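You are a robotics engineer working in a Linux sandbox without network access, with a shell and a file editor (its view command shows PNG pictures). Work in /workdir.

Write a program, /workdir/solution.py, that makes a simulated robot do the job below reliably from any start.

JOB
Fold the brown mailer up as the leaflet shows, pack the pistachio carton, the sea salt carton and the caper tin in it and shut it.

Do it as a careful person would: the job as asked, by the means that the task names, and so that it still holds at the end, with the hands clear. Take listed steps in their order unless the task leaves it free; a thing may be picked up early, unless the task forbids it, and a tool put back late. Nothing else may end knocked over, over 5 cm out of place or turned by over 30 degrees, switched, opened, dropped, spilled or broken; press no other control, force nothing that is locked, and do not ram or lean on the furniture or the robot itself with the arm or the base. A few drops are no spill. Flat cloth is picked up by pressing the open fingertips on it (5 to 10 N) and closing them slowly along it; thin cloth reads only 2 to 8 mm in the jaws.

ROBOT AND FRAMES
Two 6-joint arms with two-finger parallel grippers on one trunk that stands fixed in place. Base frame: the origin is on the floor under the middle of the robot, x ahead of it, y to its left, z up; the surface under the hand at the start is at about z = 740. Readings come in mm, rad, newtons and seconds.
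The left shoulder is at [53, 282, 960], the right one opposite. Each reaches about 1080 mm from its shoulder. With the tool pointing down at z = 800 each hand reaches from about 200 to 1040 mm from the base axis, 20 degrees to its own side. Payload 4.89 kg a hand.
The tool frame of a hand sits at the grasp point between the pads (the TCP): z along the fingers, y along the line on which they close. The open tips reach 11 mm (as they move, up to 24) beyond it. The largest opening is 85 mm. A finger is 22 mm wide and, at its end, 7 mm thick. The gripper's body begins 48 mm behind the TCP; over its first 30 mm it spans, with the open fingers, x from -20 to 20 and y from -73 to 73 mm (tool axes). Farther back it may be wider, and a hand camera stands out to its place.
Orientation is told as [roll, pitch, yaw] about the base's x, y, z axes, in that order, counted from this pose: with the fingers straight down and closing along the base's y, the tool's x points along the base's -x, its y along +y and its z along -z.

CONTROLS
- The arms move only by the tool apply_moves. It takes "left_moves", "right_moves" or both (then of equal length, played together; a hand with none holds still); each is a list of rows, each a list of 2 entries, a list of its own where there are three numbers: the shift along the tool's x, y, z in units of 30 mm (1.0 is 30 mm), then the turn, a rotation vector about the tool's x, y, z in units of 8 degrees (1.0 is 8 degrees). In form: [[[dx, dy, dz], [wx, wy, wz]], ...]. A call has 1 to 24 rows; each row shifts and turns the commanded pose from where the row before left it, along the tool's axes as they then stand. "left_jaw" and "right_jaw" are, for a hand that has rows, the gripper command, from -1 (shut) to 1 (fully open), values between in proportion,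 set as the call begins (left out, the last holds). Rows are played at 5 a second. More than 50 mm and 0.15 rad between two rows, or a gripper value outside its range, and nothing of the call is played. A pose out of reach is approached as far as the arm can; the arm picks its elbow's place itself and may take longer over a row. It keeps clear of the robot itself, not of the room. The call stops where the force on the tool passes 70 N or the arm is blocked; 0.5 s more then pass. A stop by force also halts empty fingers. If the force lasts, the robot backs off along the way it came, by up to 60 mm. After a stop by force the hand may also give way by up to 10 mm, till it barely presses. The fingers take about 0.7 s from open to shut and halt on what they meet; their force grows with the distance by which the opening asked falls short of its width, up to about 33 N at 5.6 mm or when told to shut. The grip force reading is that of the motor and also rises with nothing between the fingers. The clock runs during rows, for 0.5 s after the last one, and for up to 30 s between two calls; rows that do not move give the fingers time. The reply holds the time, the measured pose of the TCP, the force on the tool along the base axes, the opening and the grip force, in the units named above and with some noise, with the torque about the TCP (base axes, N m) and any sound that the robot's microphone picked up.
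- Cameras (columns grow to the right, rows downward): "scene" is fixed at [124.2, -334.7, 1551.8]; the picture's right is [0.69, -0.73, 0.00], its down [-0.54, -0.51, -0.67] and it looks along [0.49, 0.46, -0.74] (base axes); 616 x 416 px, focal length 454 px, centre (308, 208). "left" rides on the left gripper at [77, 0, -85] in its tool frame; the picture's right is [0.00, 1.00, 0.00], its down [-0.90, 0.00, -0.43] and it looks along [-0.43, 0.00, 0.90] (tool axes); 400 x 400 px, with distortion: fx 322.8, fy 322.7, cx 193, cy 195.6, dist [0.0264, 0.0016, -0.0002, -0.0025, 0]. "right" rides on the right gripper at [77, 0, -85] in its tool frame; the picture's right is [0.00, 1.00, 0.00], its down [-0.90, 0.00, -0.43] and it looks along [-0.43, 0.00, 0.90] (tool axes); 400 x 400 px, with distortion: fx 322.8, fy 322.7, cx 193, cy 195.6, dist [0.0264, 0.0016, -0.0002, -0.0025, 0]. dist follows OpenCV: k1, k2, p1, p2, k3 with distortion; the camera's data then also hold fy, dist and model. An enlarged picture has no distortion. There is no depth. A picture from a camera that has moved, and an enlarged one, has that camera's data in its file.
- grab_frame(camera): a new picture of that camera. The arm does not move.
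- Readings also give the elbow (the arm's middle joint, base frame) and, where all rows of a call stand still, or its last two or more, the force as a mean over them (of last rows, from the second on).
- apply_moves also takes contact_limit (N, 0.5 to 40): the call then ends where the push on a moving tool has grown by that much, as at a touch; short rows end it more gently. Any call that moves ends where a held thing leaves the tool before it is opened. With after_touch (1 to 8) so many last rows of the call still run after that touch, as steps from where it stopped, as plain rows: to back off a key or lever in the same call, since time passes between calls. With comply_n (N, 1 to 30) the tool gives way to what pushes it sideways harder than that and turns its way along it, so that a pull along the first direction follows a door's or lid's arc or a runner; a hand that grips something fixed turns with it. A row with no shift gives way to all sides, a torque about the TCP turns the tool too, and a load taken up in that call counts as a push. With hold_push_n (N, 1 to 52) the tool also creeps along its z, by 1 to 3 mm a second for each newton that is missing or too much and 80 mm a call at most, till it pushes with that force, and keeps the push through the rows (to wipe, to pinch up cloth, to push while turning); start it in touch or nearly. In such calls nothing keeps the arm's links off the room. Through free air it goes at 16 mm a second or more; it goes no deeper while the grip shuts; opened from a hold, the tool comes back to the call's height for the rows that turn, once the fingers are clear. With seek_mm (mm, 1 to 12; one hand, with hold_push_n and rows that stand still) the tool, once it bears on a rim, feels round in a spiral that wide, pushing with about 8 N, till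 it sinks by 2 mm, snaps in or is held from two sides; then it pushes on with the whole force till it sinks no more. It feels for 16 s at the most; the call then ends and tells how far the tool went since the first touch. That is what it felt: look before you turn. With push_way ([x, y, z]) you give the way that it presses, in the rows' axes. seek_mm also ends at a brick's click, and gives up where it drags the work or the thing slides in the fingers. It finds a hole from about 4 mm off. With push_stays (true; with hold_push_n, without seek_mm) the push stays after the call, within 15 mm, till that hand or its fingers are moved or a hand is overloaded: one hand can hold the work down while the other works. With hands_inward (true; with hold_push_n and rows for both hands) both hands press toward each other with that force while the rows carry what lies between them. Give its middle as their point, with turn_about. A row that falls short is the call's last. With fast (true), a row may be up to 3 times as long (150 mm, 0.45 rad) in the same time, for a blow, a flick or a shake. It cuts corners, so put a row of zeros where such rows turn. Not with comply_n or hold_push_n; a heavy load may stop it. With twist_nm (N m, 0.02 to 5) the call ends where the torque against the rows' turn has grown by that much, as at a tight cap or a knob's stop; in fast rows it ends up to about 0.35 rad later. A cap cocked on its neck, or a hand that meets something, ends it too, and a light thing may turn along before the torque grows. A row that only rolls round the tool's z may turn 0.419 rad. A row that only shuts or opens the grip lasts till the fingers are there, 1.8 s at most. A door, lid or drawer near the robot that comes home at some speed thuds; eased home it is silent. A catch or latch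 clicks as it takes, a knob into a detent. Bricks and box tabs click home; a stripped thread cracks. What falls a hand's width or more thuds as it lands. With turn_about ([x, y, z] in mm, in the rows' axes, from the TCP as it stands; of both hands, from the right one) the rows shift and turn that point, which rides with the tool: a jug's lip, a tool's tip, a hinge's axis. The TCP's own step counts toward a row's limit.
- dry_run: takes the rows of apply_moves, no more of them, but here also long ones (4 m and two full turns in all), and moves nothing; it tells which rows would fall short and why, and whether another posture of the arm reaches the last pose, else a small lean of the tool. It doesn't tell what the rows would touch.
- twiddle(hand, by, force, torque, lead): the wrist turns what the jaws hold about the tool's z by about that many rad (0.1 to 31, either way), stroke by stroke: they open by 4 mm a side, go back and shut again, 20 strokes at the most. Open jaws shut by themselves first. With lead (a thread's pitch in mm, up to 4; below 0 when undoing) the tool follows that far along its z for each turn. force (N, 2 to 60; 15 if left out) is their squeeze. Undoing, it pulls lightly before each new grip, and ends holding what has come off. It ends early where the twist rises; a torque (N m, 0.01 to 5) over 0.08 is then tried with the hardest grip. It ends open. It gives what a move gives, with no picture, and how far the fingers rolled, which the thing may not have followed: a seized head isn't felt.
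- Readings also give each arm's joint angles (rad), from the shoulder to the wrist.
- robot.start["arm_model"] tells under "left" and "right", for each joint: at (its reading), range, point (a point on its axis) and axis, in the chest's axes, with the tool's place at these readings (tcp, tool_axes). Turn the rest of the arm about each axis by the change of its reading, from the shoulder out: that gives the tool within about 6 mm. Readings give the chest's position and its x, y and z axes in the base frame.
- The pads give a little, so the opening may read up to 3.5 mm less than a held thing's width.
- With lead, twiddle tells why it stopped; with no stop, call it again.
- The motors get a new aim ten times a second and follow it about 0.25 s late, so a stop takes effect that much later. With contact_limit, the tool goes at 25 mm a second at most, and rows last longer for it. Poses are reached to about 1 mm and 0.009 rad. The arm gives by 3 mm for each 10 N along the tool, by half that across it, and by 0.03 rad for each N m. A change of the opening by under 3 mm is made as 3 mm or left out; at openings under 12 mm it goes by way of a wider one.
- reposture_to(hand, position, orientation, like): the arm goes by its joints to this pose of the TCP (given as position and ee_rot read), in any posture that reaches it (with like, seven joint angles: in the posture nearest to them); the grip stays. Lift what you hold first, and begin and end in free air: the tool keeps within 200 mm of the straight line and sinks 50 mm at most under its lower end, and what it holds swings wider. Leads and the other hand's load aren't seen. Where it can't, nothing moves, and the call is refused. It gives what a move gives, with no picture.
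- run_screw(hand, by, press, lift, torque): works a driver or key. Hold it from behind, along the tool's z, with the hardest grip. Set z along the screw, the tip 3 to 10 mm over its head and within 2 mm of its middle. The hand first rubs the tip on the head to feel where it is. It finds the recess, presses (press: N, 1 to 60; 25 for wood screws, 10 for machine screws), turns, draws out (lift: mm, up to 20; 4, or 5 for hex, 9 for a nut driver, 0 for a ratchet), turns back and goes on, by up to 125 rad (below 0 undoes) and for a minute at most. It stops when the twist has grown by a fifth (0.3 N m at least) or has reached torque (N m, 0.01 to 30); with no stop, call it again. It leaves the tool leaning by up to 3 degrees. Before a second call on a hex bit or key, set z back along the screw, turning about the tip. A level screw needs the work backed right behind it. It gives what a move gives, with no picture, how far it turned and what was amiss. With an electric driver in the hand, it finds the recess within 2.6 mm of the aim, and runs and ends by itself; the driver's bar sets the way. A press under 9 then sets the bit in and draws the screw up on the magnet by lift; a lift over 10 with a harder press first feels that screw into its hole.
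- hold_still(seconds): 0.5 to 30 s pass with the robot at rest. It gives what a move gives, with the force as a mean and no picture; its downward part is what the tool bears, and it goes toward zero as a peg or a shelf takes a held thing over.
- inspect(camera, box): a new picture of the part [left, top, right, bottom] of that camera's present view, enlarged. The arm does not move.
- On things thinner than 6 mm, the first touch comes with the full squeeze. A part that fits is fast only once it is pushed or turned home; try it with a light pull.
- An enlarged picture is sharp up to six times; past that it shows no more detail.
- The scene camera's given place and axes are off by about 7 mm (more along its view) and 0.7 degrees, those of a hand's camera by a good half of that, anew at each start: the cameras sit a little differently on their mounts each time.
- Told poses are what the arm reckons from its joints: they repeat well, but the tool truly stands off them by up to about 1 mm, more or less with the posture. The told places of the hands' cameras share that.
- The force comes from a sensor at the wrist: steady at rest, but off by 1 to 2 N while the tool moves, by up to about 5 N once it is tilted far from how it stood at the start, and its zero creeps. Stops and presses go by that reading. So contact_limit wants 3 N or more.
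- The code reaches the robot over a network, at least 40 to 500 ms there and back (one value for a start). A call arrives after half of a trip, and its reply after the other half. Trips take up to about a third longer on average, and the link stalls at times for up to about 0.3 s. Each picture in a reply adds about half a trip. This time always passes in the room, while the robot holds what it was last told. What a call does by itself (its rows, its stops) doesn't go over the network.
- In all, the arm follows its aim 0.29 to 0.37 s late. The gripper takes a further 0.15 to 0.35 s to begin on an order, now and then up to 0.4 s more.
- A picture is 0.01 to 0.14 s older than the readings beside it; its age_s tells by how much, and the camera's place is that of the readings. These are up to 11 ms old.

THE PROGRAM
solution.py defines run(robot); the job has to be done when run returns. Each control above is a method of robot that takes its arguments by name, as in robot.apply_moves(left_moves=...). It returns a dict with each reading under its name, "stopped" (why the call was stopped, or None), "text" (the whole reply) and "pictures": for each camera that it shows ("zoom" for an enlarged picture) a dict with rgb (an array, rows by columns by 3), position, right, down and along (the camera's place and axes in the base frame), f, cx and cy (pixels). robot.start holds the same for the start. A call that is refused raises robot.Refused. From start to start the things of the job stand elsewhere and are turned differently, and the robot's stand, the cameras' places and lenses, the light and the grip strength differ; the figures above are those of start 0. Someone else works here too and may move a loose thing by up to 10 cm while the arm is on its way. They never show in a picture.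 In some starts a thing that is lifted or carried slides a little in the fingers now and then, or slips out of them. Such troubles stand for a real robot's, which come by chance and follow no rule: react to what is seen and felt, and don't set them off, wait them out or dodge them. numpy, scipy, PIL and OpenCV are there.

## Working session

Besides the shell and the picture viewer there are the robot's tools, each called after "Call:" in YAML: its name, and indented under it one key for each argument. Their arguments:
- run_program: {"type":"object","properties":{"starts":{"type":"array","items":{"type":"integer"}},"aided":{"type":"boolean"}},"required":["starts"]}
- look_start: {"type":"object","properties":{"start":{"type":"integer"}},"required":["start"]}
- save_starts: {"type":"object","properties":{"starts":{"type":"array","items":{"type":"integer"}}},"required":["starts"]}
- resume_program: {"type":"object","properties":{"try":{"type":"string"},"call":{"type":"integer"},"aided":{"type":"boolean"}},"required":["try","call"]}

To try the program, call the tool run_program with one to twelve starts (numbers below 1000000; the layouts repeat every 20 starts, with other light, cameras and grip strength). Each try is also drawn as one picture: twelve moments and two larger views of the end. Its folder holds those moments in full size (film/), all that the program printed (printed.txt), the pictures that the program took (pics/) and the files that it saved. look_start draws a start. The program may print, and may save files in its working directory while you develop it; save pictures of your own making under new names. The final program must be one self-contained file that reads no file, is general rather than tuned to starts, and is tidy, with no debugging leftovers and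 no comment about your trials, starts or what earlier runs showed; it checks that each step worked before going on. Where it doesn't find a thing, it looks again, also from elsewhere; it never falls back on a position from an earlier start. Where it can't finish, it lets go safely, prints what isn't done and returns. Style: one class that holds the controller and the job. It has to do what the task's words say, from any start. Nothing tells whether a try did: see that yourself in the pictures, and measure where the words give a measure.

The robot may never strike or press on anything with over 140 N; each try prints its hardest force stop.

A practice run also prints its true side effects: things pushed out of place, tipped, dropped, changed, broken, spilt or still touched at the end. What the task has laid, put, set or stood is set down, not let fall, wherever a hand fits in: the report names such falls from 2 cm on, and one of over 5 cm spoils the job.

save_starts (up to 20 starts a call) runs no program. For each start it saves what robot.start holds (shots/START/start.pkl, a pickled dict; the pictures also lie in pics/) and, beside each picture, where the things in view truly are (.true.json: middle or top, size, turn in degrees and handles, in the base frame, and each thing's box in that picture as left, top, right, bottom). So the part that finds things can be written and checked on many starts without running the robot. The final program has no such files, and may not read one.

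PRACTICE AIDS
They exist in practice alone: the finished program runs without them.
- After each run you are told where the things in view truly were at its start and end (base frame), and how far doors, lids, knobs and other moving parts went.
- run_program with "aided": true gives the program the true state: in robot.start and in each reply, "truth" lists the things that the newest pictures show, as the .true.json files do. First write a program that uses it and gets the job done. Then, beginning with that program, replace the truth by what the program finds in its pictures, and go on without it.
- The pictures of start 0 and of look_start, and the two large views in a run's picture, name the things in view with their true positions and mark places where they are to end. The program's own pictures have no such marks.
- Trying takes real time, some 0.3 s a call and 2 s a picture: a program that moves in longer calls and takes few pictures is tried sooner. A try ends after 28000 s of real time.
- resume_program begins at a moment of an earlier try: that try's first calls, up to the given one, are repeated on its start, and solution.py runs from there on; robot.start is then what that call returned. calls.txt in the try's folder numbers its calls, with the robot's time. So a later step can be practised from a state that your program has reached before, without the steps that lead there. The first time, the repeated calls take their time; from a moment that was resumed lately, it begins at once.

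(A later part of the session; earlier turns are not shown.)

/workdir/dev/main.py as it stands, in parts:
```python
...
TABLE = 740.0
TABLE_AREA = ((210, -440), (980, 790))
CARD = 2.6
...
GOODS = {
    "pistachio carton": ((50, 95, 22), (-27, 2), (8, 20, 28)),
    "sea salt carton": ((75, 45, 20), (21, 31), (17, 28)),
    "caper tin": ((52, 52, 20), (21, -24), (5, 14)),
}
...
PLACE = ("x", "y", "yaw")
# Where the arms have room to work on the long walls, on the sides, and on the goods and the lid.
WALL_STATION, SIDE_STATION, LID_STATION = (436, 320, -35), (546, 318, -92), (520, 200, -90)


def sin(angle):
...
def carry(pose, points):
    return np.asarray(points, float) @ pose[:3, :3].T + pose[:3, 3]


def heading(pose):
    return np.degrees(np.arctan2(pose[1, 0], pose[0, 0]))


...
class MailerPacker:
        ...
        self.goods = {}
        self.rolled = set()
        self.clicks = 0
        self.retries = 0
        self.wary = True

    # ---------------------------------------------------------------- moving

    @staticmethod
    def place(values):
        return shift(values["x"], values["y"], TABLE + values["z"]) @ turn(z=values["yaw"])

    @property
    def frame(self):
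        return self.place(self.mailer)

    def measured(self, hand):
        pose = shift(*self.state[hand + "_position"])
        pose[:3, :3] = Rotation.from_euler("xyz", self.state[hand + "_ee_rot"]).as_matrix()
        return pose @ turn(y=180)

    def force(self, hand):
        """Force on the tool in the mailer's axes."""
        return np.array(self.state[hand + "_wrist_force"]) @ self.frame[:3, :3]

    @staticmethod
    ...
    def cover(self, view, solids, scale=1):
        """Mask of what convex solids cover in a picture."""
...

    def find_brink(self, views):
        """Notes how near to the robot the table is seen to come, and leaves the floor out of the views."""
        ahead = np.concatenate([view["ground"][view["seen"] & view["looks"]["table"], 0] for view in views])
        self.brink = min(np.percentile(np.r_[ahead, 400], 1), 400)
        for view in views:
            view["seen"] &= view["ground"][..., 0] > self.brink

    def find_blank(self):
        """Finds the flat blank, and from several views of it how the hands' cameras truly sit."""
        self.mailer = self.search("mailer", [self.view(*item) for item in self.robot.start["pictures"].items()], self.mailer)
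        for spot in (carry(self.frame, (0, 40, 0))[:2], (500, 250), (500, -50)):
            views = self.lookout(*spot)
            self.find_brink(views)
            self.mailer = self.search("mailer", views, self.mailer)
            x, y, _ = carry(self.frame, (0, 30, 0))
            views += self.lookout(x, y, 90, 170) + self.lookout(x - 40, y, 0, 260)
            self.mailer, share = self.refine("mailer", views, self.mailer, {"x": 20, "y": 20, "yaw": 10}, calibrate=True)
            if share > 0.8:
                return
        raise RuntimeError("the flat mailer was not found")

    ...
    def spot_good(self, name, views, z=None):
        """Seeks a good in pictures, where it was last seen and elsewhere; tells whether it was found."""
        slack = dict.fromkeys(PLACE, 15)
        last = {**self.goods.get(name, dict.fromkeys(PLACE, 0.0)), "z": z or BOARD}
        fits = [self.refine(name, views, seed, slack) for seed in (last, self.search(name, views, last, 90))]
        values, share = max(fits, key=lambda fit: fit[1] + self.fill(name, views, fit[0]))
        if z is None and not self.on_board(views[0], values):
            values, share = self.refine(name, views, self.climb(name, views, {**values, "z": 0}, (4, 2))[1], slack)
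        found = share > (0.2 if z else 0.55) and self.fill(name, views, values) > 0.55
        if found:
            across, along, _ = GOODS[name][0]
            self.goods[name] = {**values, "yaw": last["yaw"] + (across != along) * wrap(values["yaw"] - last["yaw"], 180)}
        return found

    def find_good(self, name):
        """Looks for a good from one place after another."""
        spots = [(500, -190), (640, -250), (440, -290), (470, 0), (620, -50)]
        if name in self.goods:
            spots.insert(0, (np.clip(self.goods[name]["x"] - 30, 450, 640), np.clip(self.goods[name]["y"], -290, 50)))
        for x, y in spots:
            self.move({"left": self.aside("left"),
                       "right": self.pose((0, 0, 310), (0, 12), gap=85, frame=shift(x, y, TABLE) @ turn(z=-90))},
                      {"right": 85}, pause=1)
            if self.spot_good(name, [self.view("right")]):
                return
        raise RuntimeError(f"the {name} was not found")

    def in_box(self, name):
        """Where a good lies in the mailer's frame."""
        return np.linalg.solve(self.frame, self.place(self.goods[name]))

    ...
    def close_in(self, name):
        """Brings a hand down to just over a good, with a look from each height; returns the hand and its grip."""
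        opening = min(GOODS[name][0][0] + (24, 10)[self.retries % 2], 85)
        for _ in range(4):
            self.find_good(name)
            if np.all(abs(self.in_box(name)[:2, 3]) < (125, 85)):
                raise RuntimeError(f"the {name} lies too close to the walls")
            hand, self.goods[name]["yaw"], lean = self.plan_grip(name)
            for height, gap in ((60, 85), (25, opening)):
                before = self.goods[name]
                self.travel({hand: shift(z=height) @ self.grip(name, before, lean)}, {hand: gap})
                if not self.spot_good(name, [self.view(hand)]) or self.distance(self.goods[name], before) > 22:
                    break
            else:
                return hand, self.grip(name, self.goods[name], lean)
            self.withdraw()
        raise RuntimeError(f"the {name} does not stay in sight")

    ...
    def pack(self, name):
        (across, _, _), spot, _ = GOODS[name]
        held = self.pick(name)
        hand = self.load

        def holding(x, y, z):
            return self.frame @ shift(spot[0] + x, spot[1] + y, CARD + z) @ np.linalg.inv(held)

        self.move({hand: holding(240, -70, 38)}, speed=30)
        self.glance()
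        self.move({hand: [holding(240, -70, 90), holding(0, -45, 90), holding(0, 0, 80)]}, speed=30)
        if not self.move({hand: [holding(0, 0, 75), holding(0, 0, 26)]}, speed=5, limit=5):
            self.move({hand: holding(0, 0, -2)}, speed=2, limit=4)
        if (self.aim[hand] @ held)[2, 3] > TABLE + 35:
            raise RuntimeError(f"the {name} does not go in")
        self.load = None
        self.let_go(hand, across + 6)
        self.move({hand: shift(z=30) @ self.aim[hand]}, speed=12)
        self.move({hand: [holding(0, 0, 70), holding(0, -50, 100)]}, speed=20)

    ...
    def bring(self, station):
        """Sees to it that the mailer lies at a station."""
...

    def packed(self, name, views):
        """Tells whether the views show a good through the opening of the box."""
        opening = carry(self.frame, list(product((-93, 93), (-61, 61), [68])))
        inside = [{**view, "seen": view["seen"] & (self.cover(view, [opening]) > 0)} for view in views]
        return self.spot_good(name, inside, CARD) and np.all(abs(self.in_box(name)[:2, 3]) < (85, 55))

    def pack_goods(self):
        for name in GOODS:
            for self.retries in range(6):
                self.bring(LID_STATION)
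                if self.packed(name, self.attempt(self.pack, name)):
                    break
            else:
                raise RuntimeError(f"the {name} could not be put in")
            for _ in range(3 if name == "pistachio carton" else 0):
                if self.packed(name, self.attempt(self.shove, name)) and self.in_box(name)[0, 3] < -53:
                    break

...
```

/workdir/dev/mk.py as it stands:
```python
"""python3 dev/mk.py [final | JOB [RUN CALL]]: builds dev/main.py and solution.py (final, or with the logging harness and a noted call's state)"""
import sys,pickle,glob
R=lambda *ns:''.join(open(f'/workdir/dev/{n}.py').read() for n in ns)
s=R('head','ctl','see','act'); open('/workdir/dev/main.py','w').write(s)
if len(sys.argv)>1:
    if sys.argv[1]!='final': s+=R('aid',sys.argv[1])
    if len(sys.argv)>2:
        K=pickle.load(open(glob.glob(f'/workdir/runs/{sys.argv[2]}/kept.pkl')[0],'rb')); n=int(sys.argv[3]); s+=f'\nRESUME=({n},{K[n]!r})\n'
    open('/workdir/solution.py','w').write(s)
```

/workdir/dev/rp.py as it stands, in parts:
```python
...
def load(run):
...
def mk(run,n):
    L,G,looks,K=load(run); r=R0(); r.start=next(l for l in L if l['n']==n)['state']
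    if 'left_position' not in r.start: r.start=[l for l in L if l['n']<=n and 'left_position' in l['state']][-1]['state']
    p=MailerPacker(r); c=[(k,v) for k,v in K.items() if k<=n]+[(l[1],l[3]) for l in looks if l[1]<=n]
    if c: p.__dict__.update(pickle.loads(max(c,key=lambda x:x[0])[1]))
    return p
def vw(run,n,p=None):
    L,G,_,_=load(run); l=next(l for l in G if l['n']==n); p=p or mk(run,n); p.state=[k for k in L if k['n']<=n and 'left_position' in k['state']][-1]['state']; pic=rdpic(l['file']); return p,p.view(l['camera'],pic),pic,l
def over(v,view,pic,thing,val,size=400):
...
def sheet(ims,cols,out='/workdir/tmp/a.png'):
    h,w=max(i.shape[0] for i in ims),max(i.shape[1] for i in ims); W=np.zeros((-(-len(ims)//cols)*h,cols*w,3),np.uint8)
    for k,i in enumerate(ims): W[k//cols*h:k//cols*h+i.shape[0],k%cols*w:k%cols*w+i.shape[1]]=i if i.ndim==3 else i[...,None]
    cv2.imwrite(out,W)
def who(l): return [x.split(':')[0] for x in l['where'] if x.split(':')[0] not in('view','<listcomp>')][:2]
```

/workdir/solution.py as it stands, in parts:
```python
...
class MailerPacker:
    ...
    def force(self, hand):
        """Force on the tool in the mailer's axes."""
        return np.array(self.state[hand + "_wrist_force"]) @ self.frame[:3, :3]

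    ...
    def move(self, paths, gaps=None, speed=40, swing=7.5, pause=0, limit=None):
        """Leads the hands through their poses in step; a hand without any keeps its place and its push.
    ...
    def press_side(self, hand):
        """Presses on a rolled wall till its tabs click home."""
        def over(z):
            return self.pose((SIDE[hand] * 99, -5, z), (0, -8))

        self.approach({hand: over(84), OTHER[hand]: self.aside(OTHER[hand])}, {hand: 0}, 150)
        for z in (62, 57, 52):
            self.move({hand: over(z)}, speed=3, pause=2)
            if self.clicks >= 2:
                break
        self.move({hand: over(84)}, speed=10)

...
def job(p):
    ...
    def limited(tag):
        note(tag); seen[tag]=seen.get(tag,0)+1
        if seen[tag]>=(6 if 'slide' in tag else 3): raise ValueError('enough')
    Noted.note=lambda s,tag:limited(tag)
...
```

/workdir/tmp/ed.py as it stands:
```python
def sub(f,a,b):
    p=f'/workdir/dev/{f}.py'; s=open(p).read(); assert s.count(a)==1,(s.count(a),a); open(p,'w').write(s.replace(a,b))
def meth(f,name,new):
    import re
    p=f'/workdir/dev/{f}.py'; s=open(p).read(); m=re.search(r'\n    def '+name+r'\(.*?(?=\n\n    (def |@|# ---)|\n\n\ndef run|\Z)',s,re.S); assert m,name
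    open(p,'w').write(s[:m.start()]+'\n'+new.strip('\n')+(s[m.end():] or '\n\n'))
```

```bash
cd /workdir && cat > tmp/q3.py <<'E'
import sys; sys.path.insert(0,'/workdir/dev')
from rp import *
ims=[]; P,S,T=GOODS
for r,n,name in (('034_start13',280,P),('034_start14',269,P),('034_start13',283,S),('034_start9',314,T),('031_start15',323,T),('031_start15',351,S),('031_start15',359,P),('034_start2',314,T)):
    p=mk(r,n); p.brink=getattr(p,'brink',210); p,v,pic,l=vw(r,n,p)
    if name==P: p.goods.pop(P,0)
    ok=p.spot_good(name,[v],CARD if who(l)[0]=='lookout' else None); print(r,n,ok,{k:round(x) for k,x in p.goods.get(name,{}).items()},l['all'][name]['centre'],l['all'][name]['tilt'])
    ims.append(over(p,v,pic,name,p.goods.get(name)))
sheet(ims,4)
E
python3 tmp/q3.py
```

```text
034_start13 280 True {'x': 383, 'y': -412, 'yaw': 90, 'z': 0} [519.0, 265.0, 754.0] 0
034_start14 269 True {'x': 387, 'y': -411, 'yaw': 90, 'z': 0} [519.0, 264.0, 754.0] 0
034_start13 283 True {'x': 518, 'y': -94, 'yaw': 64, 'z': 8} [506.0, -89.0, 758.0] 0
034_start9 314 True {'x': 414, 'y': 13, 'yaw': -90, 'z': 0} [415.0, 12.0, 750.0] 0
031_start15 323 False {'x': 496, 'y': 181, 'yaw': -90, 'z': 83} [494.0, 181.0, 753.0] 0
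031_start15 351 True {'x': 492, 'y': 0, 'yaw': -84, 'z': 3} [491.0, -1.0, 753.0] 0
031_start15 359 True {'x': 391, 'y': 74, 'yaw': -87, 'z': 3} [392.0, 73.0, 754.0] 0
034_start2 314 True {'x': 496, 'y': 185, 'yaw': -90, 'z': 3} [502.0, 182.0, 762.0] 25
```

View /workdir/tmp/a.png

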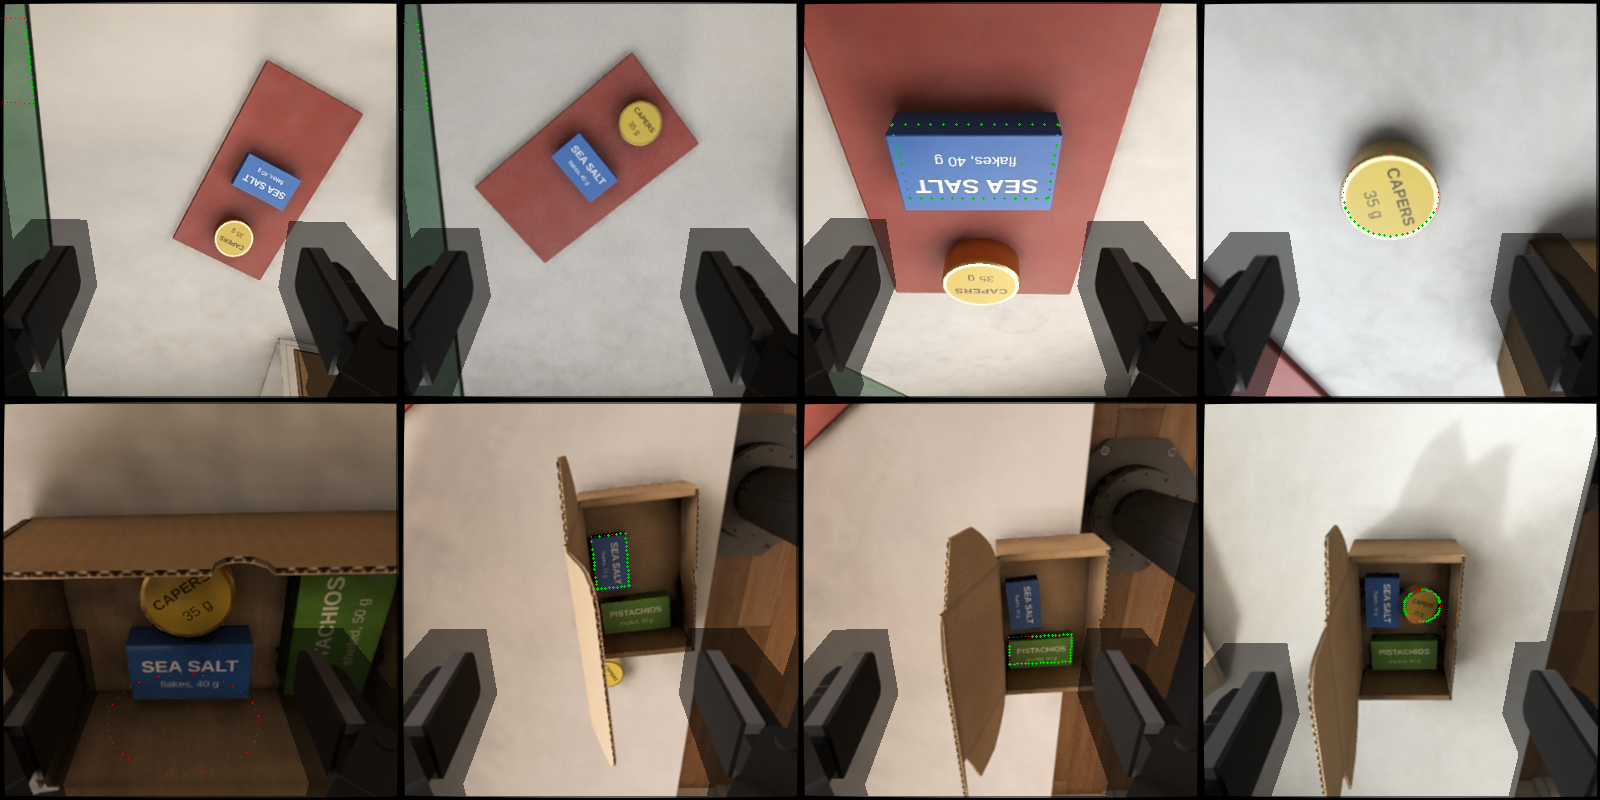

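```bash
cd /workdir/tmp && cat > e.py <<'E'
from ed import *
sub('act','share > (0.2 if z else 0.55)','share > 0.25')
meth('act','find_brink','''
    @staticmethod
    def trim(views, axis):
        """Leaves out of the views what lies beyond the table's near (0) or right (1) edge; returns where that is."""
        table = np.concatenate([view["ground"][view["seen"] & view["looks"]["table"], axis] for view in views])
        edge = np.percentile(table, 1) if len(table) > 5000 else TABLE_AREA[0][axis]
        for view in views:
            view["seen"] &= view["ground"][..., axis] > edge
        return edge
''')
sub('act','self.find_brink(views)','self.brink = min(self.trim(views, 0), 400)')
sub('act','''            if self.spot_good(name, [self.view("right")]):
''','''            views = [self.view("right")]
            self.trim(views, 1)
            if self.spot_good(name, views):
''')
sub('act','< (125, 85)):','< (185, 130)):')
sub('act','''        if (self.aim[hand] @ held)[2, 3] > TABLE + 35:
            raise RuntimeError(f"the {name} does not go in")
''','''        lying = self.aim[hand] @ held
        if lying[2, 3] > TABLE + 35:
            raise RuntimeError(f"the {name} does not go in")
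        self.goods[name] = dict(zip(PLACE, (*lying[:2, 3], heading(lying))), z=CARD)
''')
meth('act','packed','''
    def packed(self, name, views):
        """Seeks a good through the opening of the box; tells whether it was last seen or set down in there."""
        opening = carry(self.frame, list(product((-93, 93), (-61, 61), [68])))
        self.spot_good(name, [{**view, "seen": view["seen"] & (self.cover(view, [opening]) > 0)} for view in views], CARD)
        return name in self.goods and np.all(abs(self.in_box(name)[:2, 3]) < (90, 60))
''')
sub('act','''                self.bring(LID_STATION)
                if self.packed''','''                crowded = name in self.goods and self.goods[name]["y"] > LID_STATION[1] - 200
                self.bring(SPARE_STATION if crowded else LID_STATION)
                if self.packed''')
sub('head','''(520, 200, -90)
''','''(520, 200, -90)
SPARE_STATION = (500, 285, -90)  # Out of the way of a good that lies next to the last of these.
''')
E
python3 e.py && cd .. && python3 dev/evg.py $(cd runs; ls -d 034*) 2>&1 | tail -40; cat > tmp/q5.py <<'E'
import pickle,glob
AB=lambda n:''.join(w[0] for w in n.split())
for r in sorted(glob.glob('/workdir/runs/034*')):
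    L,_=pickle.load(open(r+'/log.pkl','rb')); a={}; 
    for l in L: a.update(l['truth'])
    print(r[-7:],*[f"{AB(n)}={t['now']:.0f}" for n,t in sorted(a.items()) if 'now' in t],[ (l['n'],[x for x in l['where'] if 'side' in x][:1],l['state']['text'].count('click')) for l in L if 'click' in l['state']['text'] and l['n']])
print(a['right wall top'],a['right inner wall'],a['lid'])
E
python3 tmp/q5.py | sed "s/_side//g; s/[][']//g"
```

```text
034_start10 263 find_good sea  True None [-15.4 -16.9 -89.9] [0.4  0.72]
034_start10 279 find_good sea  True None [-15.9 -17.3  89.1] [0.4  0.73]
034_start13 280 find_good pist True None [-136.1 -677.5   -1.1] [0.59 0.93]
034_start13 283 close_in sea  True True [12.  -4.9 -2. ] [1.   0.91]
034_start13 314 find_good pist True None [-145.8 -677.7   -1.2] [0.68 0.93]
034_start14 269 find_good pist True None [-131.6 -675.4   -1.2] [0.65 0.89]
034_start14 294 find_good pist True None [-136.9 -675.2   -1.3] [0.65 0.88]
034_start2 314 lookout cape True True [-4.2  0.8  0. ] [0.62 0.88]
('close_in', 'cape') 18 err [3.1 1.1 0. ] min share,fill [0.28 0.77]
('close_in', 'pist') 22 err [1.7 1.8 0.7] min share,fill [0.87 0.88]
('close_in', 'sea ') 19 err [12.   4.9  2. ] min share,fill [0.65 0.87]
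('find_good', 'cape') 4 err [1.1 0.8 0. ] min share,fill [1.  0.9]
('find_good', 'pist') 11 err [4.3 3.2 3.9] min share,fill [0.69 0.85]
('find_good', 'sea ') 19 err [2.4 3.1 1.2] min share,fill [0.91 0.83]
('lookout', 'cape') 8 err [4.2 0.8 0. ] min share,fill [0.62 0.88]
('lookout', 'pist') 34 err [2.  1.7 1. ] min share,fill [0.96 0.82]
('lookout', 'sea ') 17 err [1.  1.4 1.4] min share,fill [0.95 0.83]
_start0 bw=84 fw=86 lbe=90 lfe=90 liw=0 llw=0 low=0 lwt=-0 l=0 rbe=84 rfe=83 riw=0 rlw=0 row=0 rwt=-0 tf=1 
_start1 bw=91 fw=89 lbe=90 lfe=90 liw=86 llw=91 low=90 lwt=94 l=91 rbe=90 rfe=90 riw=94 rlw=92 row=90 rwt=85 tf=88 (174, roll:784, 2), (207, roll:784, 2)
start10 bw=89 fw=90 lbe=90 lfe=90 liw=90 llw=0 low=90 lwt=89 l=-0 rbe=90 rfe=90 riw=93 rlw=0 row=90 rwt=87 tf=1 (174, roll:784, 2), (209, roll:784, 2)
start12 bw=89 fw=90 lbe=90 lfe=90 liw=86 llw=93 low=90 lwt=93 l=78 rbe=90 rfe=90 riw=98 rlw=92 row=90 rwt=81 tf=99 (187, press:798, 2), (207, roll:784, 2)
start13 bw=91 fw=89 lbe=90 lfe=90 liw=91 llw=91 low=90 lwt=88 l=91 rbe=90 rfe=90 riw=99 rlw=98 row=90 rwt=81 tf=88 (188, press:798, 2), (210, roll:784, 2)
start14 bw=91 fw=89 lbe=90 lfe=90 liw=91 llw=92 low=90 lwt=89 l=91 rbe=90 rfe=90 riw=93 rlw=92 row=90 rwt=86 tf=88 (161, roll:784, 2), (193, roll:782, 2)
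_start2 bw=91 fw=89 lbe=90 lfe=90 liw=88 llw=91 low=90 lwt=92 l=91 rbe=90 rfe=90 riw=99 rlw=92 row=90 rwt=81 tf=88 (175, press:798, 2), (196, roll:784, 2)
_start6 bw=91 fw=89 lbe=90 lfe=90 liw=88 llw=93 low=90 lwt=92 l=91 rbe=90 rfe=90 riw=98 rlw=93 row=90 rwt=81 tf=88 (186, press:798, 2), (206, roll:784, 2)
_start7 bw=91 fw=90 lbe=90 lfe=90 liw=89 llw=93 low=90 lwt=90 l=1 rbe=90 rfe=90 riw=99 rlw=94 row=90 rwt=80 tf=48 (173, roll:782, 2), (214, roll:782, 2)
_start9 bw=91 fw=90 lbe=90 lfe=90 liw=87 llw=93 low=90 lwt=92 l=92 rbe=90 rfe=90 riw=95 rlw=92 row=90 rwt=84 tf=88 (163, roll:787, 2), (195, roll:784, 2)
{name: brown mailer right wall top, centre: 518.0, 104.0, 810.0, moves: turns, axis: -1.0, 0.0, 0.0, pivot: 518.0, 100.0, 810.0, now: 84.4, shut_open: 90.0, 0.0} {name: brown mailer right inner wall, centre: 518.0, 108.0, 777.0, handles: 518.0, 108.0, 751.0, moves: turns, axis: -1.0, 0.0, 0.0, pivot: 518.0, 107.0, 810.0, now: 95.0, shut_open: 90.0, 0.0} {name: brown mailer lid, centre: 519.0, 204.0, 807.0, moves: turns, axis: 0.0, -1.0, 0.0, pivot: 581.0, 204.0, 809.0, now: 91.5, shut_open: 90.0, 0.0}
```

```bash
cd /workdir && cat > tmp/q5.py <<'E'
import pickle,glob
for r in ('034_start2','034_start7','034_start1','034_start13'):
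    L,_=pickle.load(open('/workdir/runs/'+r+'/log.pkl','rb')); o=[]
    for h in('right','left'):
      old=0; o.append('\n  '+h)
      for l in L:
        t=l['truth'].get(h+' wall top'); w=[x for x in l['where'] if x.split(':')[0] not in('move','play')][0]
        if t and t['now']>60 and (abs(t['now']-old)>2 or ('press_side' in w and l['state'][h+'_wrist_force'][2]>3)): old=t['now']; o.append(f"{l['n']}{w[:4]}{w[-3:]}={old:.0f}"+(f"(F{l['state'][h+'_wrist_force'][2]:.0f})" if 'press' in w else ''))
    print(r,*o)
E
python3 tmp/q5.py
```

```text
034_start2 
  right 153roll772=92 154roll776=97 157roll779=67 158roll784=72 164let_247=75 175pres798=81(F18) 
  left 187roll772=100 191roll779=71 192roll784=75 195roll784=78 196roll784=82 209pres798=92(F26)
034_start7 
  right 165roll772=93 166roll776=95 168roll777=89 170roll779=69 171roll782=77 173roll782=80 195pres798=80(F17) 
  left 207roll772=100 210roll777=97 211roll779=73 214roll782=80 236pres798=90(F25)
034_start1 
  right 165roll772=93 167roll776=96 169roll779=69 170roll784=72 174roll784=80 187pres798=85(F20) 
  left 199roll772=100 203roll779=70 204roll784=74 207roll784=81 220pres798=95(F25)
034_start13 
  right 165roll772=90 166roll776=94 167roll776=88 168roll777=83 170roll779=66 171roll784=69 177let_247=72 188pres798=81(F18) 
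  left 200roll772=100 203roll776=97 204roll777=91 205roll779=69 206roll784=74 209roll784=76 210roll784=82 223pres798=88(F24)
```

```bash
cd /workdir/tmp && cat > e.py <<'E'
from ed import *
sub('act','''        for z in (62, 57, 52):
            self.move({hand: over(z)}, speed=3, pause=2)
            if self.clicks >= 2:
''','''        for z in (62, 60, 58, 55, 52):
            self.move({hand: over(z)}, speed=3, pause=2)
            if self.clicks >= 2 and self.force(hand)[2] > 23:
''')
sub('act','till its tabs click home.','till its tabs have clicked home and its top lies flat.')
sub('job',"(6 if 'slide' in tag else 3)","(8 if 'slide' in tag else 5 if 'pack' in tag else 3)")
E
python3 e.py && cd .. && python3 dev/mk.py job && python3 -m py_compile solution.py
```

```text
(no output)
```

Call:
run_program:
  starts: [12,20,23,24,27,28,30,31,36,37,38,39]
  aided: true

```text
start 12: the program ran to its end; ended at 855 s after 401 calls; force stops 0; side effects: none; picture: runs/035_start12/film.png
truly, at the start (base frame, mm): brown mailer middle [460.0, 101.0, 741.0], turned -81.0 degrees; pistachio carton middle [529.0, -312.0, 759.0], turned -44.0 degrees; brown mailer inside top [464.0, 102.0, 743.0], turned -81.0 degrees; sea salt carton middle [581.0, -251.0, 758.0], turned -41.0 degrees; caper tin middle [637.0, -187.0, 758.0], turned -41.0 degrees; red parts board middle [581.0, -251.0, 744.0], turned -41.0 degrees; brown mailer back wall middle [557.0, 116.0, 741.0], turned to -0.0 degrees (shut 90.0, open 0.0); brown mailer lid middle [652.0, 132.0, 741.0], turned to -0.0 degrees (shut 90.0, open 0.0); brown mailer left lid wing middle [634.0, 248.0, 741.0], turned to 0.0 degrees (shut 90.0, open 0.0); brown mailer right inner wall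 middle [494.0, -108.0, 741.0], turned to 0.0 degrees (shut 90.0, open 0.0); brown mailer left back ear middle [535.0, 243.0, 741.0], turned to 0.0 degrees (shut 90.0, open 0.0); brown mailer tuck flap middle [744.0, 146.0, 741.0], turned to -0.0 degrees (shut 90.0, open 0.0); brown mailer right lid wing middle [672.0, 16.0, 741.0], turned to 0.0 degrees (shut 90.0, open 0.0); brown mailer right back ear middle [576.0, -11.0, 741.0], turned to 0.0 degrees (shut 90.0, open 0.0); brown mailer right wall top middle [488.0, -72.0, 741.0], turned to 0.0 degrees (shut 90.0, open 0.0); brown mailer left outer wall middle [438.0, 237.0, 741.0], turned to 0.0 degrees (shut 90.0, open 0.0)
truly, at the end (base frame, mm): brown mailer middle [521.0, 202.0, 741.0], turned -91.0 degrees; brown mailer right wall top middle [519.0, 102.0, 809.0], turned to 92.0 degrees (shut 90.0, open 0.0); brown mailer left wall top middle [523.0, 302.0, 809.0], turned to 93.6 degrees (shut 90.0, open 0.0); brown mailer left outer wall middle [524.0, 305.0, 776.0], turned to 89.6 degrees (shut 90.0, open 0.0); brown mailer right outer wall middle [518.0, 98.0, 776.0], turned to 89.6 degrees (shut 90.0, open 0.0); brown mailer left lid wing middle [524.0, 293.0, 782.0], turned to 92.1 degrees (shut 90.0, open 0.0); brown mailer right lid wing middle [519.0, 111.0, 782.0], turned to 93.7 degrees (shut 90.0, open 0.0); brown mailer right inner wall middle [519.0, 105.0, 776.0], turned to 87.4 degrees (shut 90.0, open 0.0); brown mailer left inner wall middle [523.0, 298.0, 776.0], turned to 85.8 degrees (shut 90.0, open 0.0); brown mailer lid middle [521.0, 202.0, 807.0], turned to 91.0 degrees (shut 90.0, open 0.0); brown mailer front wall middle [457.0, 203.0, 775.0], turned to 89.2 degrees (shut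 90.0, open 0.0); brown mailer tuck flap middle [460.0, 203.0, 774.0], turned to 88.6 degrees (shut 90.0, open 0.0); brown mailer back wall middle [584.0, 200.0, 776.0], turned to 91.1 degrees (shut 90.0, open 0.0); red parts board middle [581.0, -251.0, 744.0], turned -41.0 degrees
truly, parts that move: brown mailer back wall turns from 90 (shut) to 0 (open) degrees: -0 at the start, -0 to 154.4 on the way, 91.1 at the end; brown mailer lid turns from 90 (shut) to 0 (open) degrees: -0 at the start, -5.2 to 91 on the way, 91 at the end; brown mailer left lid wing turns from 90 (shut) to 0 (open) degrees: 0 at the start, 0 to 167.3 on the way, 92.1 at the end; brown mailer right inner wall turns from 90 (shut) to 0 (open) degrees: 0 at the start, 0 to 111.7 on the way, 87.4 at the end; brown mailer left back ear turns from 90 (shut) to 0 (open) degrees: 0 at the start, -53.4 to 165.5 on the way, 89.6 at the end; brown mailer tuck flap turns from 90 (shut) to 0 (open) degrees: -0 at the start, -0 to 108.4 on the way, 88.6 at the end; brown mailer right lid wing turns from 90 (shut) to 0 (open) degrees: 0 at the start, 0 to 171 on the way, 93.7 at the end; brown mailer right back ear turns from 90 (shut) to 0 (open) degrees: 0 at the start, -53.4 to 162.3 on the way, 89.6 at the end

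start 20: the program ran to its end; ended at 1020 s after 469 calls; force stops 0; side effects: none; picture: runs/035_start20/film.png
truly, at the start (base frame, mm): brown mailer middle [585.0, 229.0, 741.0], turned -99.0 degrees; pistachio carton middle [642.0, -101.0, 759.0], turned 147.0 degrees; brown mailer inside top [589.0, 228.0, 743.0], turned -99.0 degrees; sea salt carton middle [602.0, -170.0, 758.0], turned 150.0 degrees; caper tin middle [559.0, -244.0, 758.0], turned 150.0 degrees; brown mailer back wall middle [682.0, 213.0, 741.0], turned to -0.0 degrees (shut 90.0, open 0.0); brown mailer front wall middle [488.0, 244.0, 741.0], turned to 0.0 degrees (shut 90.0, open 0.0); brown mailer left outer wall middle [607.0, 364.0, 741.0], turned to 0.0 degrees (shut 90.0, open 0.0); brown mailer right outer wall middle [563.0, 93.0, 741.0], turned to 0.0 degrees (shut 90.0, open 0.0); red parts board middle [602.0, -170.0, 744.0], turned 150.0 degrees; brown mailer left back ear middle [701.0, 340.0, 741.0], turned to 0.0 degrees (shut 90.0, open 0.0); brown mailer right back ear middle [660.0, 86.0, 741.0], turned to 0.0 degrees (shut 90.0, open 0.0); brown mailer left front ear middle [510.0, 371.0, 741.0], turned to -0.0 degrees (shut 90.0, open 0.0); brown mailer right front ear middle [469.0, 117.0, 741.0], turned to -0.0 degrees (shut 90.0, open 0.0); brown mailer left wall top middle [613.0, 401.0, 741.0], turned to 0.0 degrees (shut 90.0, open 0.0); brown mailer lid middle [777.0, 197.0, 741.0], turned to 0.0 degrees (shut 90.0, open 0.0)
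truly, at the end (base frame, mm): brown mailer middle [516.0, 203.0, 741.0], turned -89.0 degrees; brown mailer right wall top middle [518.0, 103.0, 810.0], turned to 89.1 degrees (shut 90.0, open 0.0); brown mailer left wall top middle [514.0, 304.0, 809.0], turned to 92.3 degrees (shut 90.0, open 0.0); brown mailer right outer wall middle [518.0, 100.0, 776.0], turned to 89.6 degrees (shut 90.0, open 0.0); brown mailer left outer wall middle [514.0, 307.0, 776.0], turned to 89.6 degrees (shut 90.0, open 0.0); brown mailer right lid wing middle [518.0, 113.0, 782.0], turned to 92.5 degrees (shut 90.0, open 0.0); brown mailer left lid wing middle [515.0, 294.0, 782.0], turned to 92.8 degrees (shut 90.0, open 0.0); brown mailer right inner wall middle [518.0, 107.0, 776.0], turned to 90.3 degrees (shut 90.0, open 0.0); brown mailer left inner wall middle [514.0, 300.0, 776.0], turned to 87.0 degrees (shut 90.0, open 0.0); brown mailer lid middle [516.0, 203.0, 807.0], turned to 91.0 degrees (shut 90.0, open 0.0); red parts board middle [602.0, -170.0, 744.0], turned 150.0 degrees; brown mailer front wall middle [451.0, 202.0, 775.0], turned to 89.2 degrees (shut 90.0, open 0.0); brown mailer tuck flap middle [454.0, 202.0, 774.0], turned to 88.6 degrees (shut 90.0, open 0.0); brown mailer back wall middle [579.0, 205.0, 776.0], turned to 91.1 degrees (shut 90.0, open 0.0)
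truly, parts that move: brown mailer back wall turns from 90 (shut) to 0 (open) degrees: -0 at the start, -0 to 154.5 on the way, 91.1 at the end; brown mailer front wall turns from 90 (shut) to 0 (open) degrees: 0 at the start, 0 to 154.2 on the way, 89.2 at the end; brown mailer left outer wall turns from 90 (shut) to 0 (open) degrees: 0 at the start, 0 to 90.8 on the way, 89.6 at the end; brown mailer right outer wall turns from 90 (shut) to 0 (open) degrees: 0 at the start, 0 to 90.5 on the way, 89.6 at the end; brown mailer left back ear turns from 90 (shut) to 0 (open) degrees: 0 at the start, -53.7 to 164.1 on the way, 89.6 at the end; brown mailer right back ear turns from 90 (shut) to 0 (open) degrees: 0 at the start, -53.7 to 162.8 on the way, 89.6 at the end; brown mailer left front ear turns from 90 (shut) to 0 (open) degrees: -0 at the start, -56.2 to 162.7 on the way, 89.6 at the end; brown mailer right front ear turns from 90 (shut) to 0 (open) degrees: -0 at the start, -56.2 to 163.5 on the way, 89.6 at the end

start 23: the program ran to its end; ended at 835 s after 421 calls; force stops 0; side effects: none; picture: runs/035_start23/film.png
truly, at the start (base frame, mm): brown mailer middle [445.0, 192.0, 741.0], turned -99.0 degrees; pistachio carton middle [485.0, -274.0, 759.0], turned 69.0 degrees; brown mailer inside top [449.0, 192.0, 743.0], turned -99.0 degrees; sea salt carton middle [409.0, -250.0, 758.0], turned 72.0 degrees; caper tin middle [328.0, -224.0, 758.0], turned 72.0 degrees; brown mailer left lid wing middle [656.0, 278.0, 741.0], turned to 0.0 degrees (shut 90.0, open 0.0); mailer leaflet middle [880.0, 220.0, 873.0], turned -95.0 degrees; brown mailer left back ear middle [561.0, 304.0, 741.0], turned to 0.0 degrees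 (shut 90.0, open 0.0); brown mailer lid middle [637.0, 162.0, 741.0], turned to 0.0 degrees (shut 90.0, open 0.0); brown mailer tuck flap middle [729.0, 147.0, 741.0], turned to -0.0 degrees (shut 90.0, open 0.0); brown mailer back wall middle [542.0, 177.0, 741.0], turned to -0.0 degrees (shut 90.0, open 0.0); brown mailer left outer wall middle [467.0, 328.0, 741.0], turned to 0.0 degrees (shut 90.0, open 0.0); brown mailer left wall top middle [473.0, 365.0, 741.0], turned to 0.0 degrees (shut 90.0, open 0.0); brown mailer left inner wall middle [478.0, 401.0, 741.0], turned to 0.0 degrees (shut 90.0, open 0.0); brown mailer right lid wing middle [619.0, 46.0, 741.0], turned to 0.0 degrees (shut 90.0, open 0.0); red parts board middle [409.0, -250.0, 744.0], turned 72.0 degrees
truly, at the end (base frame, mm): brown mailer middle [516.0, 204.0, 741.0], turned -89.0 degrees; brown mailer right wall top middle [517.0, 104.0, 810.0], turned to 90.2 degrees (shut 90.0, open 0.0); brown mailer left wall top middle [514.0, 304.0, 809.0], turned to 90.9 degrees (shut 90.0, open 0.0); brown mailer right outer wall middle [517.0, 100.0, 776.0], turned to 89.6 degrees (shut 90.0, open 0.0); brown mailer left outer wall middle [514.0, 307.0, 776.0], turned to 89.6 degrees (shut 90.0, open 0.0); brown mailer left lid wing middle [514.0, 295.0, 782.0], turned to 91.4 degrees (shut 90.0, open 0.0); brown mailer right lid wing middle [518.0, 113.0, 782.0], turned to 91.7 degrees (shut 90.0, open 0.0); brown mailer right inner wall middle [517.0, 107.0, 776.0], turned to 89.2 degrees (shut 90.0, open 0.0); brown mailer left inner wall middle [514.0, 300.0, 776.0], turned to 88.5 degrees (shut 90.0, open 0.0); brown mailer lid middle [516.0, 204.0, 807.0], turned to 91.0 degrees (shut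 90.0, open 0.0); brown mailer front wall middle [451.0, 203.0, 775.0], turned to 89.2 degrees (shut 90.0, open 0.0); brown mailer tuck flap middle [454.0, 203.0, 774.0], turned to 88.6 degrees (shut 90.0, open 0.0); brown mailer back wall middle [579.0, 205.0, 776.0], turned to 91.1 degrees (shut 90.0, open 0.0); red parts board middle [409.0, -250.0, 744.0], turned 72.0 degrees
truly, parts that move: brown mailer left lid wing turns from 90 (shut) to 0 (open) degrees: 0 at the start, 0 to 167.5 on the way, 91.4 at the end; brown mailer left back ear turns from 90 (shut) to 0 (open) degrees: 0 at the start, -53.4 to 163.9 on the way, 89.6 at the end; brown mailer lid turns from 90 (shut) to 0 (open) degrees: 0 at the start, -5.2 to 91.1 on the way, 91 at the end; brown mailer tuck flap turns from 90 (shut) to 0 (open) degrees: -0 at the start, -0 to 112.2 on the way, 88.6 at the end; brown mailer back wall turns from 90 (shut) to 0 (open) degrees: -0 at the start, -0 to 154.4 on the way, 91.1 at the end; brown mailer left outer wall turns from 90 (shut) to 0 (open) degrees: 0 at the start, 0 to 90.8 on the way, 89.6 at the end; brown mailer left wall top turns from 90 (shut) to 0 (open) degrees: 0 at the start, -0.4 to 99.6 on the way, 90.9 at the end; brown mailer left inner wall turns from 90 (shut) to 0 (open) degrees: 0 at the start, 0 to 108.9 on the way, 88.5 at the end

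start 24: the program ran to its end; ended at 1153 s after 535 calls; force stops 0; side effects: none; picture: runs/035_start24/film.png
truly, at the start (base frame, mm): brown mailer middle [471.0, 173.0, 741.0], turned 128.0 degrees; pistachio carton middle [517.0, -265.0, 759.0], turned -48.0 degrees; brown mailer inside top [468.0, 171.0, 743.0], turned 128.0 degrees; sea salt carton middle [573.0, -208.0, 758.0], turned -44.0 degrees; caper tin middle [632.0, -147.0, 758.0], turned -44.0 degrees; brown mailer front wall middle [549.0, 233.0, 741.0], turned to 0.0 degrees (shut 90.0, open 0.0); brown mailer left front ear middle [627.0, 131.0, 741.0], turned to -0.0 degrees (shut 90.0, open 0.0); brown mailer right front ear middle [469.0, 334.0, 741.0], turned to -0.0 degrees (shut 90.0, open 0.0); brown mailer left outer wall middle [556.0, 65.0, 741.0], turned to 0.0 degrees (shut 90.0, open 0.0); mailer leaflet middle [883.0, 284.0, 873.0], turned -95.0 degrees; brown mailer left wall top middle [579.0, 35.0, 741.0], turned to 0.0 degrees (shut 90.0, open 0.0); red parts board middle [573.0, -208.0, 744.0], turned -44.0 degrees; brown mailer right outer wall middle [387.0, 282.0, 741.0], turned to 0.0 degrees (shut 90.0, open 0.0); brown mailer left inner wall middle [601.0, 6.0, 741.0], turned to 0.0 degrees (shut 90.0, open 0.0); brown mailer back wall middle [394.0, 113.0, 741.0], turned to -0.0 degrees (shut 90.0, open 0.0); brown mailer right wall top middle [364.0, 311.0, 741.0], turned to 0.0 degrees (shut 90.0, open 0.0)
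truly, at the end (base frame, mm): brown mailer middle [520.0, 202.0, 741.0], turned -90.0 degrees; pistachio carton middle [521.0, 260.0, 754.0], turned 1.0 degrees; brown mailer inside top [524.0, 202.0, 743.0], turned -90.0 degrees; sea salt carton middle [550.0, 182.0, 753.0], turned -90.0 degrees; caper tin middle [632.0, -147.0, 758.0], turned -44.0 degrees; brown mailer tuck flap middle [586.0, 202.0, 965.0], turned to 1.0 degrees (shut 90.0, open 0.0); brown mailer right lid wing middle [585.0, 84.0, 873.0], turned to 0.0 degrees (shut 90.0, open 0.0); brown mailer left lid wing middle [586.0, 319.0, 873.0], turned to 0.0 degrees (shut 90.0, open 0.0); brown mailer lid middle [585.0, 202.0, 872.0], turned to -0.1 degrees (shut 90.0, open 0.0); brown mailer right wall top middle [519.0, 102.0, 810.0], turned to 87.1 degrees (shut 90.0, open 0.0); brown mailer left wall top middle [520.0, 302.0, 809.0], turned to 92.1 degrees (shut 90.0, open 0.0); brown mailer right outer wall middle [519.0, 98.0, 776.0], turned to 89.6 degrees (shut 90.0, open 0.0); brown mailer right inner wall middle [519.0, 105.0, 776.0], turned to 92.3 degrees (shut 90.0, open 0.0); brown mailer left outer wall middle [520.0, 305.0, 776.0], turned to 89.6 degrees (shut 90.0, open 0.0); brown mailer right back ear middle [555.0, 102.0, 775.0], turned to 89.6 degrees (shut 90.0, open 0.0); brown mailer left inner wall middle [520.0, 298.0, 776.0], turned to 87.3 degrees (shut 90.0, open 0.0)
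truly, parts that move: brown mailer front wall turns from 90 (shut) to 0 (open) degrees: 0 at the start, 0 to 155.3 on the way, 90 at the end; brown mailer left front ear turns from 90 (shut) to 0 (open) degrees: -0 at the start, -59.7 to 164.2 on the way, 89.6 at the end; brown mailer right front ear turns from 90 (shut) to 0 (open) degrees: -0 at the start, -59.7 to 165.2 on the way, 89.6 at the end; brown mailer left outer wall turns from 90 (shut) to 0 (open) degrees: 0 at the start, 0 to 90.4 on the way, 89.6 at the end; brown mailer left wall top turns from 90 (shut) to 0 (open) degrees: 0 at the start, -0.5 to 99.7 on the way, 92.1 at the end; brown mailer right outer wall turns from 90 (shut) to 0 (open) degrees: 0 at the start, 0 to 90.5 on the way, 89.6 at the end; brown mailer left inner wall turns from 90 (shut) to 0 (open) degrees: 0 at the start, 0 to 109.8 on the way, 87.3 at the end; brown mailer back wall turns from 90 (shut) to 0 (open) degrees: -0 at the start, -0 to 153.3 on the way, 89.4 at the end

start 27: the program ran to its end; ended at 853 s after 408 calls; force stops 0; side effects: none; picture: runs/035_start27/film.png
truly, at the start (base frame, mm): brown mailer middle [459.0, 185.0, 741.0], turned -94.0 degrees; pistachio carton middle [478.0, -195.0, 759.0], turned -120.0 degrees; brown mailer inside top [463.0, 185.0, 743.0], turned -94.0 degrees; sea salt carton middle [550.0, -231.0, 758.0], turned -117.0 degrees; caper tin middle [626.0, -269.0, 758.0], turned -117.0 degrees; brown mailer left lid wing middle [662.0, 287.0, 741.0], turned to 0.0 degrees (shut 90.0, open 0.0); brown mailer left back ear middle [565.0, 306.0, 741.0], turned to 0.0 degrees (shut 90.0, open 0.0); brown mailer lid middle [653.0, 170.0, 741.0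], turned to 0.0 degrees (shut 90.0, open 0.0); brown mailer tuck flap middle [745.0, 163.0, 741.0], turned to -0.0 degrees (shut 90.0, open 0.0); brown mailer back wall middle [557.0, 178.0, 741.0], turned to -0.0 degrees (shut 90.0, open 0.0); brown mailer left outer wall middle [469.0, 322.0, 741.0], turned to 0.0 degrees (shut 90.0, open 0.0); brown mailer left wall top middle [472.0, 359.0, 741.0], turned to 0.0 degrees (shut 90.0, open 0.0); brown mailer left inner wall middle [475.0, 396.0, 741.0], turned to 0.0 degrees (shut 90.0, open 0.0); red parts board middle [550.0, -231.0, 744.0], turned -117.0 degrees; brown mailer right lid wing middle [644.0, 53.0, 741.0], turned to 0.0 degrees (shut 90.0, open 0.0); brown mailer right back ear middle [545.0, 49.0, 741.0], turned to 0.0 degrees (shut 90.0, open 0.0)
truly, at the end (base frame, mm): brown mailer middle [518.0, 202.0, 741.0], turned -91.0 degrees; brown mailer right wall top middle [516.0, 101.0, 810.0], turned to 88.3 degrees (shut 90.0, open 0.0); brown mailer left wall top middle [519.0, 302.0, 809.0], turned to 92.1 degrees (shut 90.0, open 0.0); brown mailer right outer wall middle [516.0, 98.0, 776.0], turned to 89.6 degrees (shut 90.0, open 0.0); brown mailer left outer wall middle [519.0, 305.0, 776.0], turned to 89.6 degrees (shut 90.0, open 0.0); brown mailer right lid wing middle [516.0, 111.0, 782.0], turned to 92.2 degrees (shut 90.0, open 0.0); brown mailer left lid wing middle [520.0, 293.0, 782.0], turned to 91.9 degrees (shut 90.0, open 0.0); brown mailer right inner wall middle [516.0, 105.0, 776.0], turned to 91.1 degrees (shut 90.0, open 0.0); brown mailer left inner wall middle [519.0, 298.0, 776.0], turned to 87.3 degrees (shut 90.0, open 0.0); brown mailer lid middle [518.0, 202.0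, 807.0], turned to 91.0 degrees (shut 90.0, open 0.0); red parts board middle [550.0, -231.0, 744.0], turned -117.0 degrees; brown mailer front wall middle [453.0, 203.0, 775.0], turned to 89.2 degrees (shut 90.0, open 0.0); brown mailer tuck flap middle [456.0, 203.0, 774.0], turned to 88.6 degrees (shut 90.0, open 0.0); brown mailer back wall middle [581.0, 200.0, 776.0], turned to 91.1 degrees (shut 90.0, open 0.0); mailer leaflet middle [878.0, -10.0, 873.0], turned -100.0 degrees
truly, parts that move: brown mailer left lid wing turns from 90 (shut) to 0 (open) degrees: 0 at the start, 0 to 168.6 on the way, 91.9 at the end; brown mailer left back ear turns from 90 (shut) to 0 (open) degrees: 0 at the start, -49.5 to 163.2 on the way, 89.6 at the end; brown mailer lid turns from 90 (shut) to 0 (open) degrees: 0 at the start, -4.9 to 91 on the way, 91 at the end; brown mailer tuck flap turns from 90 (shut) to 0 (open) degrees: -0 at the start, -0 to 108.6 on the way, 88.6 at the end; brown mailer back wall turns from 90 (shut) to 0 (open) degrees: -0 at the start, -0 to 153.3 on the way, 91.1 at the end; brown mailer left outer wall turns from 90 (shut) to 0 (open) degrees: 0 at the start, 0 to 90.6 on the way, 89.6 at the end; brown mailer left wall top turns from 90 (shut) to 0 (open) degrees: 0 at the start, -0.5 to 99.7 on the way, 92.1 at the end; brown mailer left inner wall turns from 90 (shut) to 0 (open) degrees: 0 at the start, 0 to 105.8 on the way, 87.3 at the end

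start 28: the program ran to its end; ended at 981 s after 412 calls; force stops 0; side effects: none; picture: runs/035_start28/film.png
truly, at the start (base frame, mm): brown mailer middle [512.0, 213.0, 741.0], turned -92.0 degrees; pistachio carton middle [619.0, -320.0, 759.0], turned 28.0 degrees; brown mailer inside top [516.0, 212.0, 743.0], turned -92.0 degrees; sea salt carton middle [577.0, -251.0, 758.0], turned 31.0 degrees; caper tin middle [533.0, -179.0, 758.0], turned 31.0 degrees; brown mailer left lid wing middle [712.0, 321.0, 741.0], turned to 0.0 degrees (shut 90.0, open 0.0); brown mailer left back ear middle [614.0, 337.0, 741.0], turned to 0.0 degrees (shut 90.0, open 0.0); brown mailer lid middle [706.0, 204.0, 741.0], turned to 0.0 degrees (shut 90.0, open 0.0); brown mailer back wall middle [610.0, 208.0, 741.0], turned to -0.0 degrees (shut 90.0, open 0.0); red parts board middle [577.0, -251.0, 744.0], turned 31.0 degrees; brown mailer tuck flap middle [799.0, 200.0, 741.0], turned to -0.0 degrees (shut 90.0, open 0.0); brown mailer left outer wall middle [518.0, 350.0, 741.0], turned to 0.0 degrees (shut 90.0, open 0.0); brown mailer left wall top middle [519.0, 387.0, 741.0], turned to 0.0 degrees (shut 90.0, open 0.0); brown mailer left inner wall middle [521.0, 424.0, 741.0], turned to 0.0 degrees (shut 90.0, open 0.0); brown mailer right lid wing middle [702.0, 87.0, 741.0], turned to 0.0 degrees (shut 90.0, open 0.0); brown mailer right back ear middle [603.0, 80.0, 741.0], turned to 0.0 degrees (shut 90.0, open 0.0)
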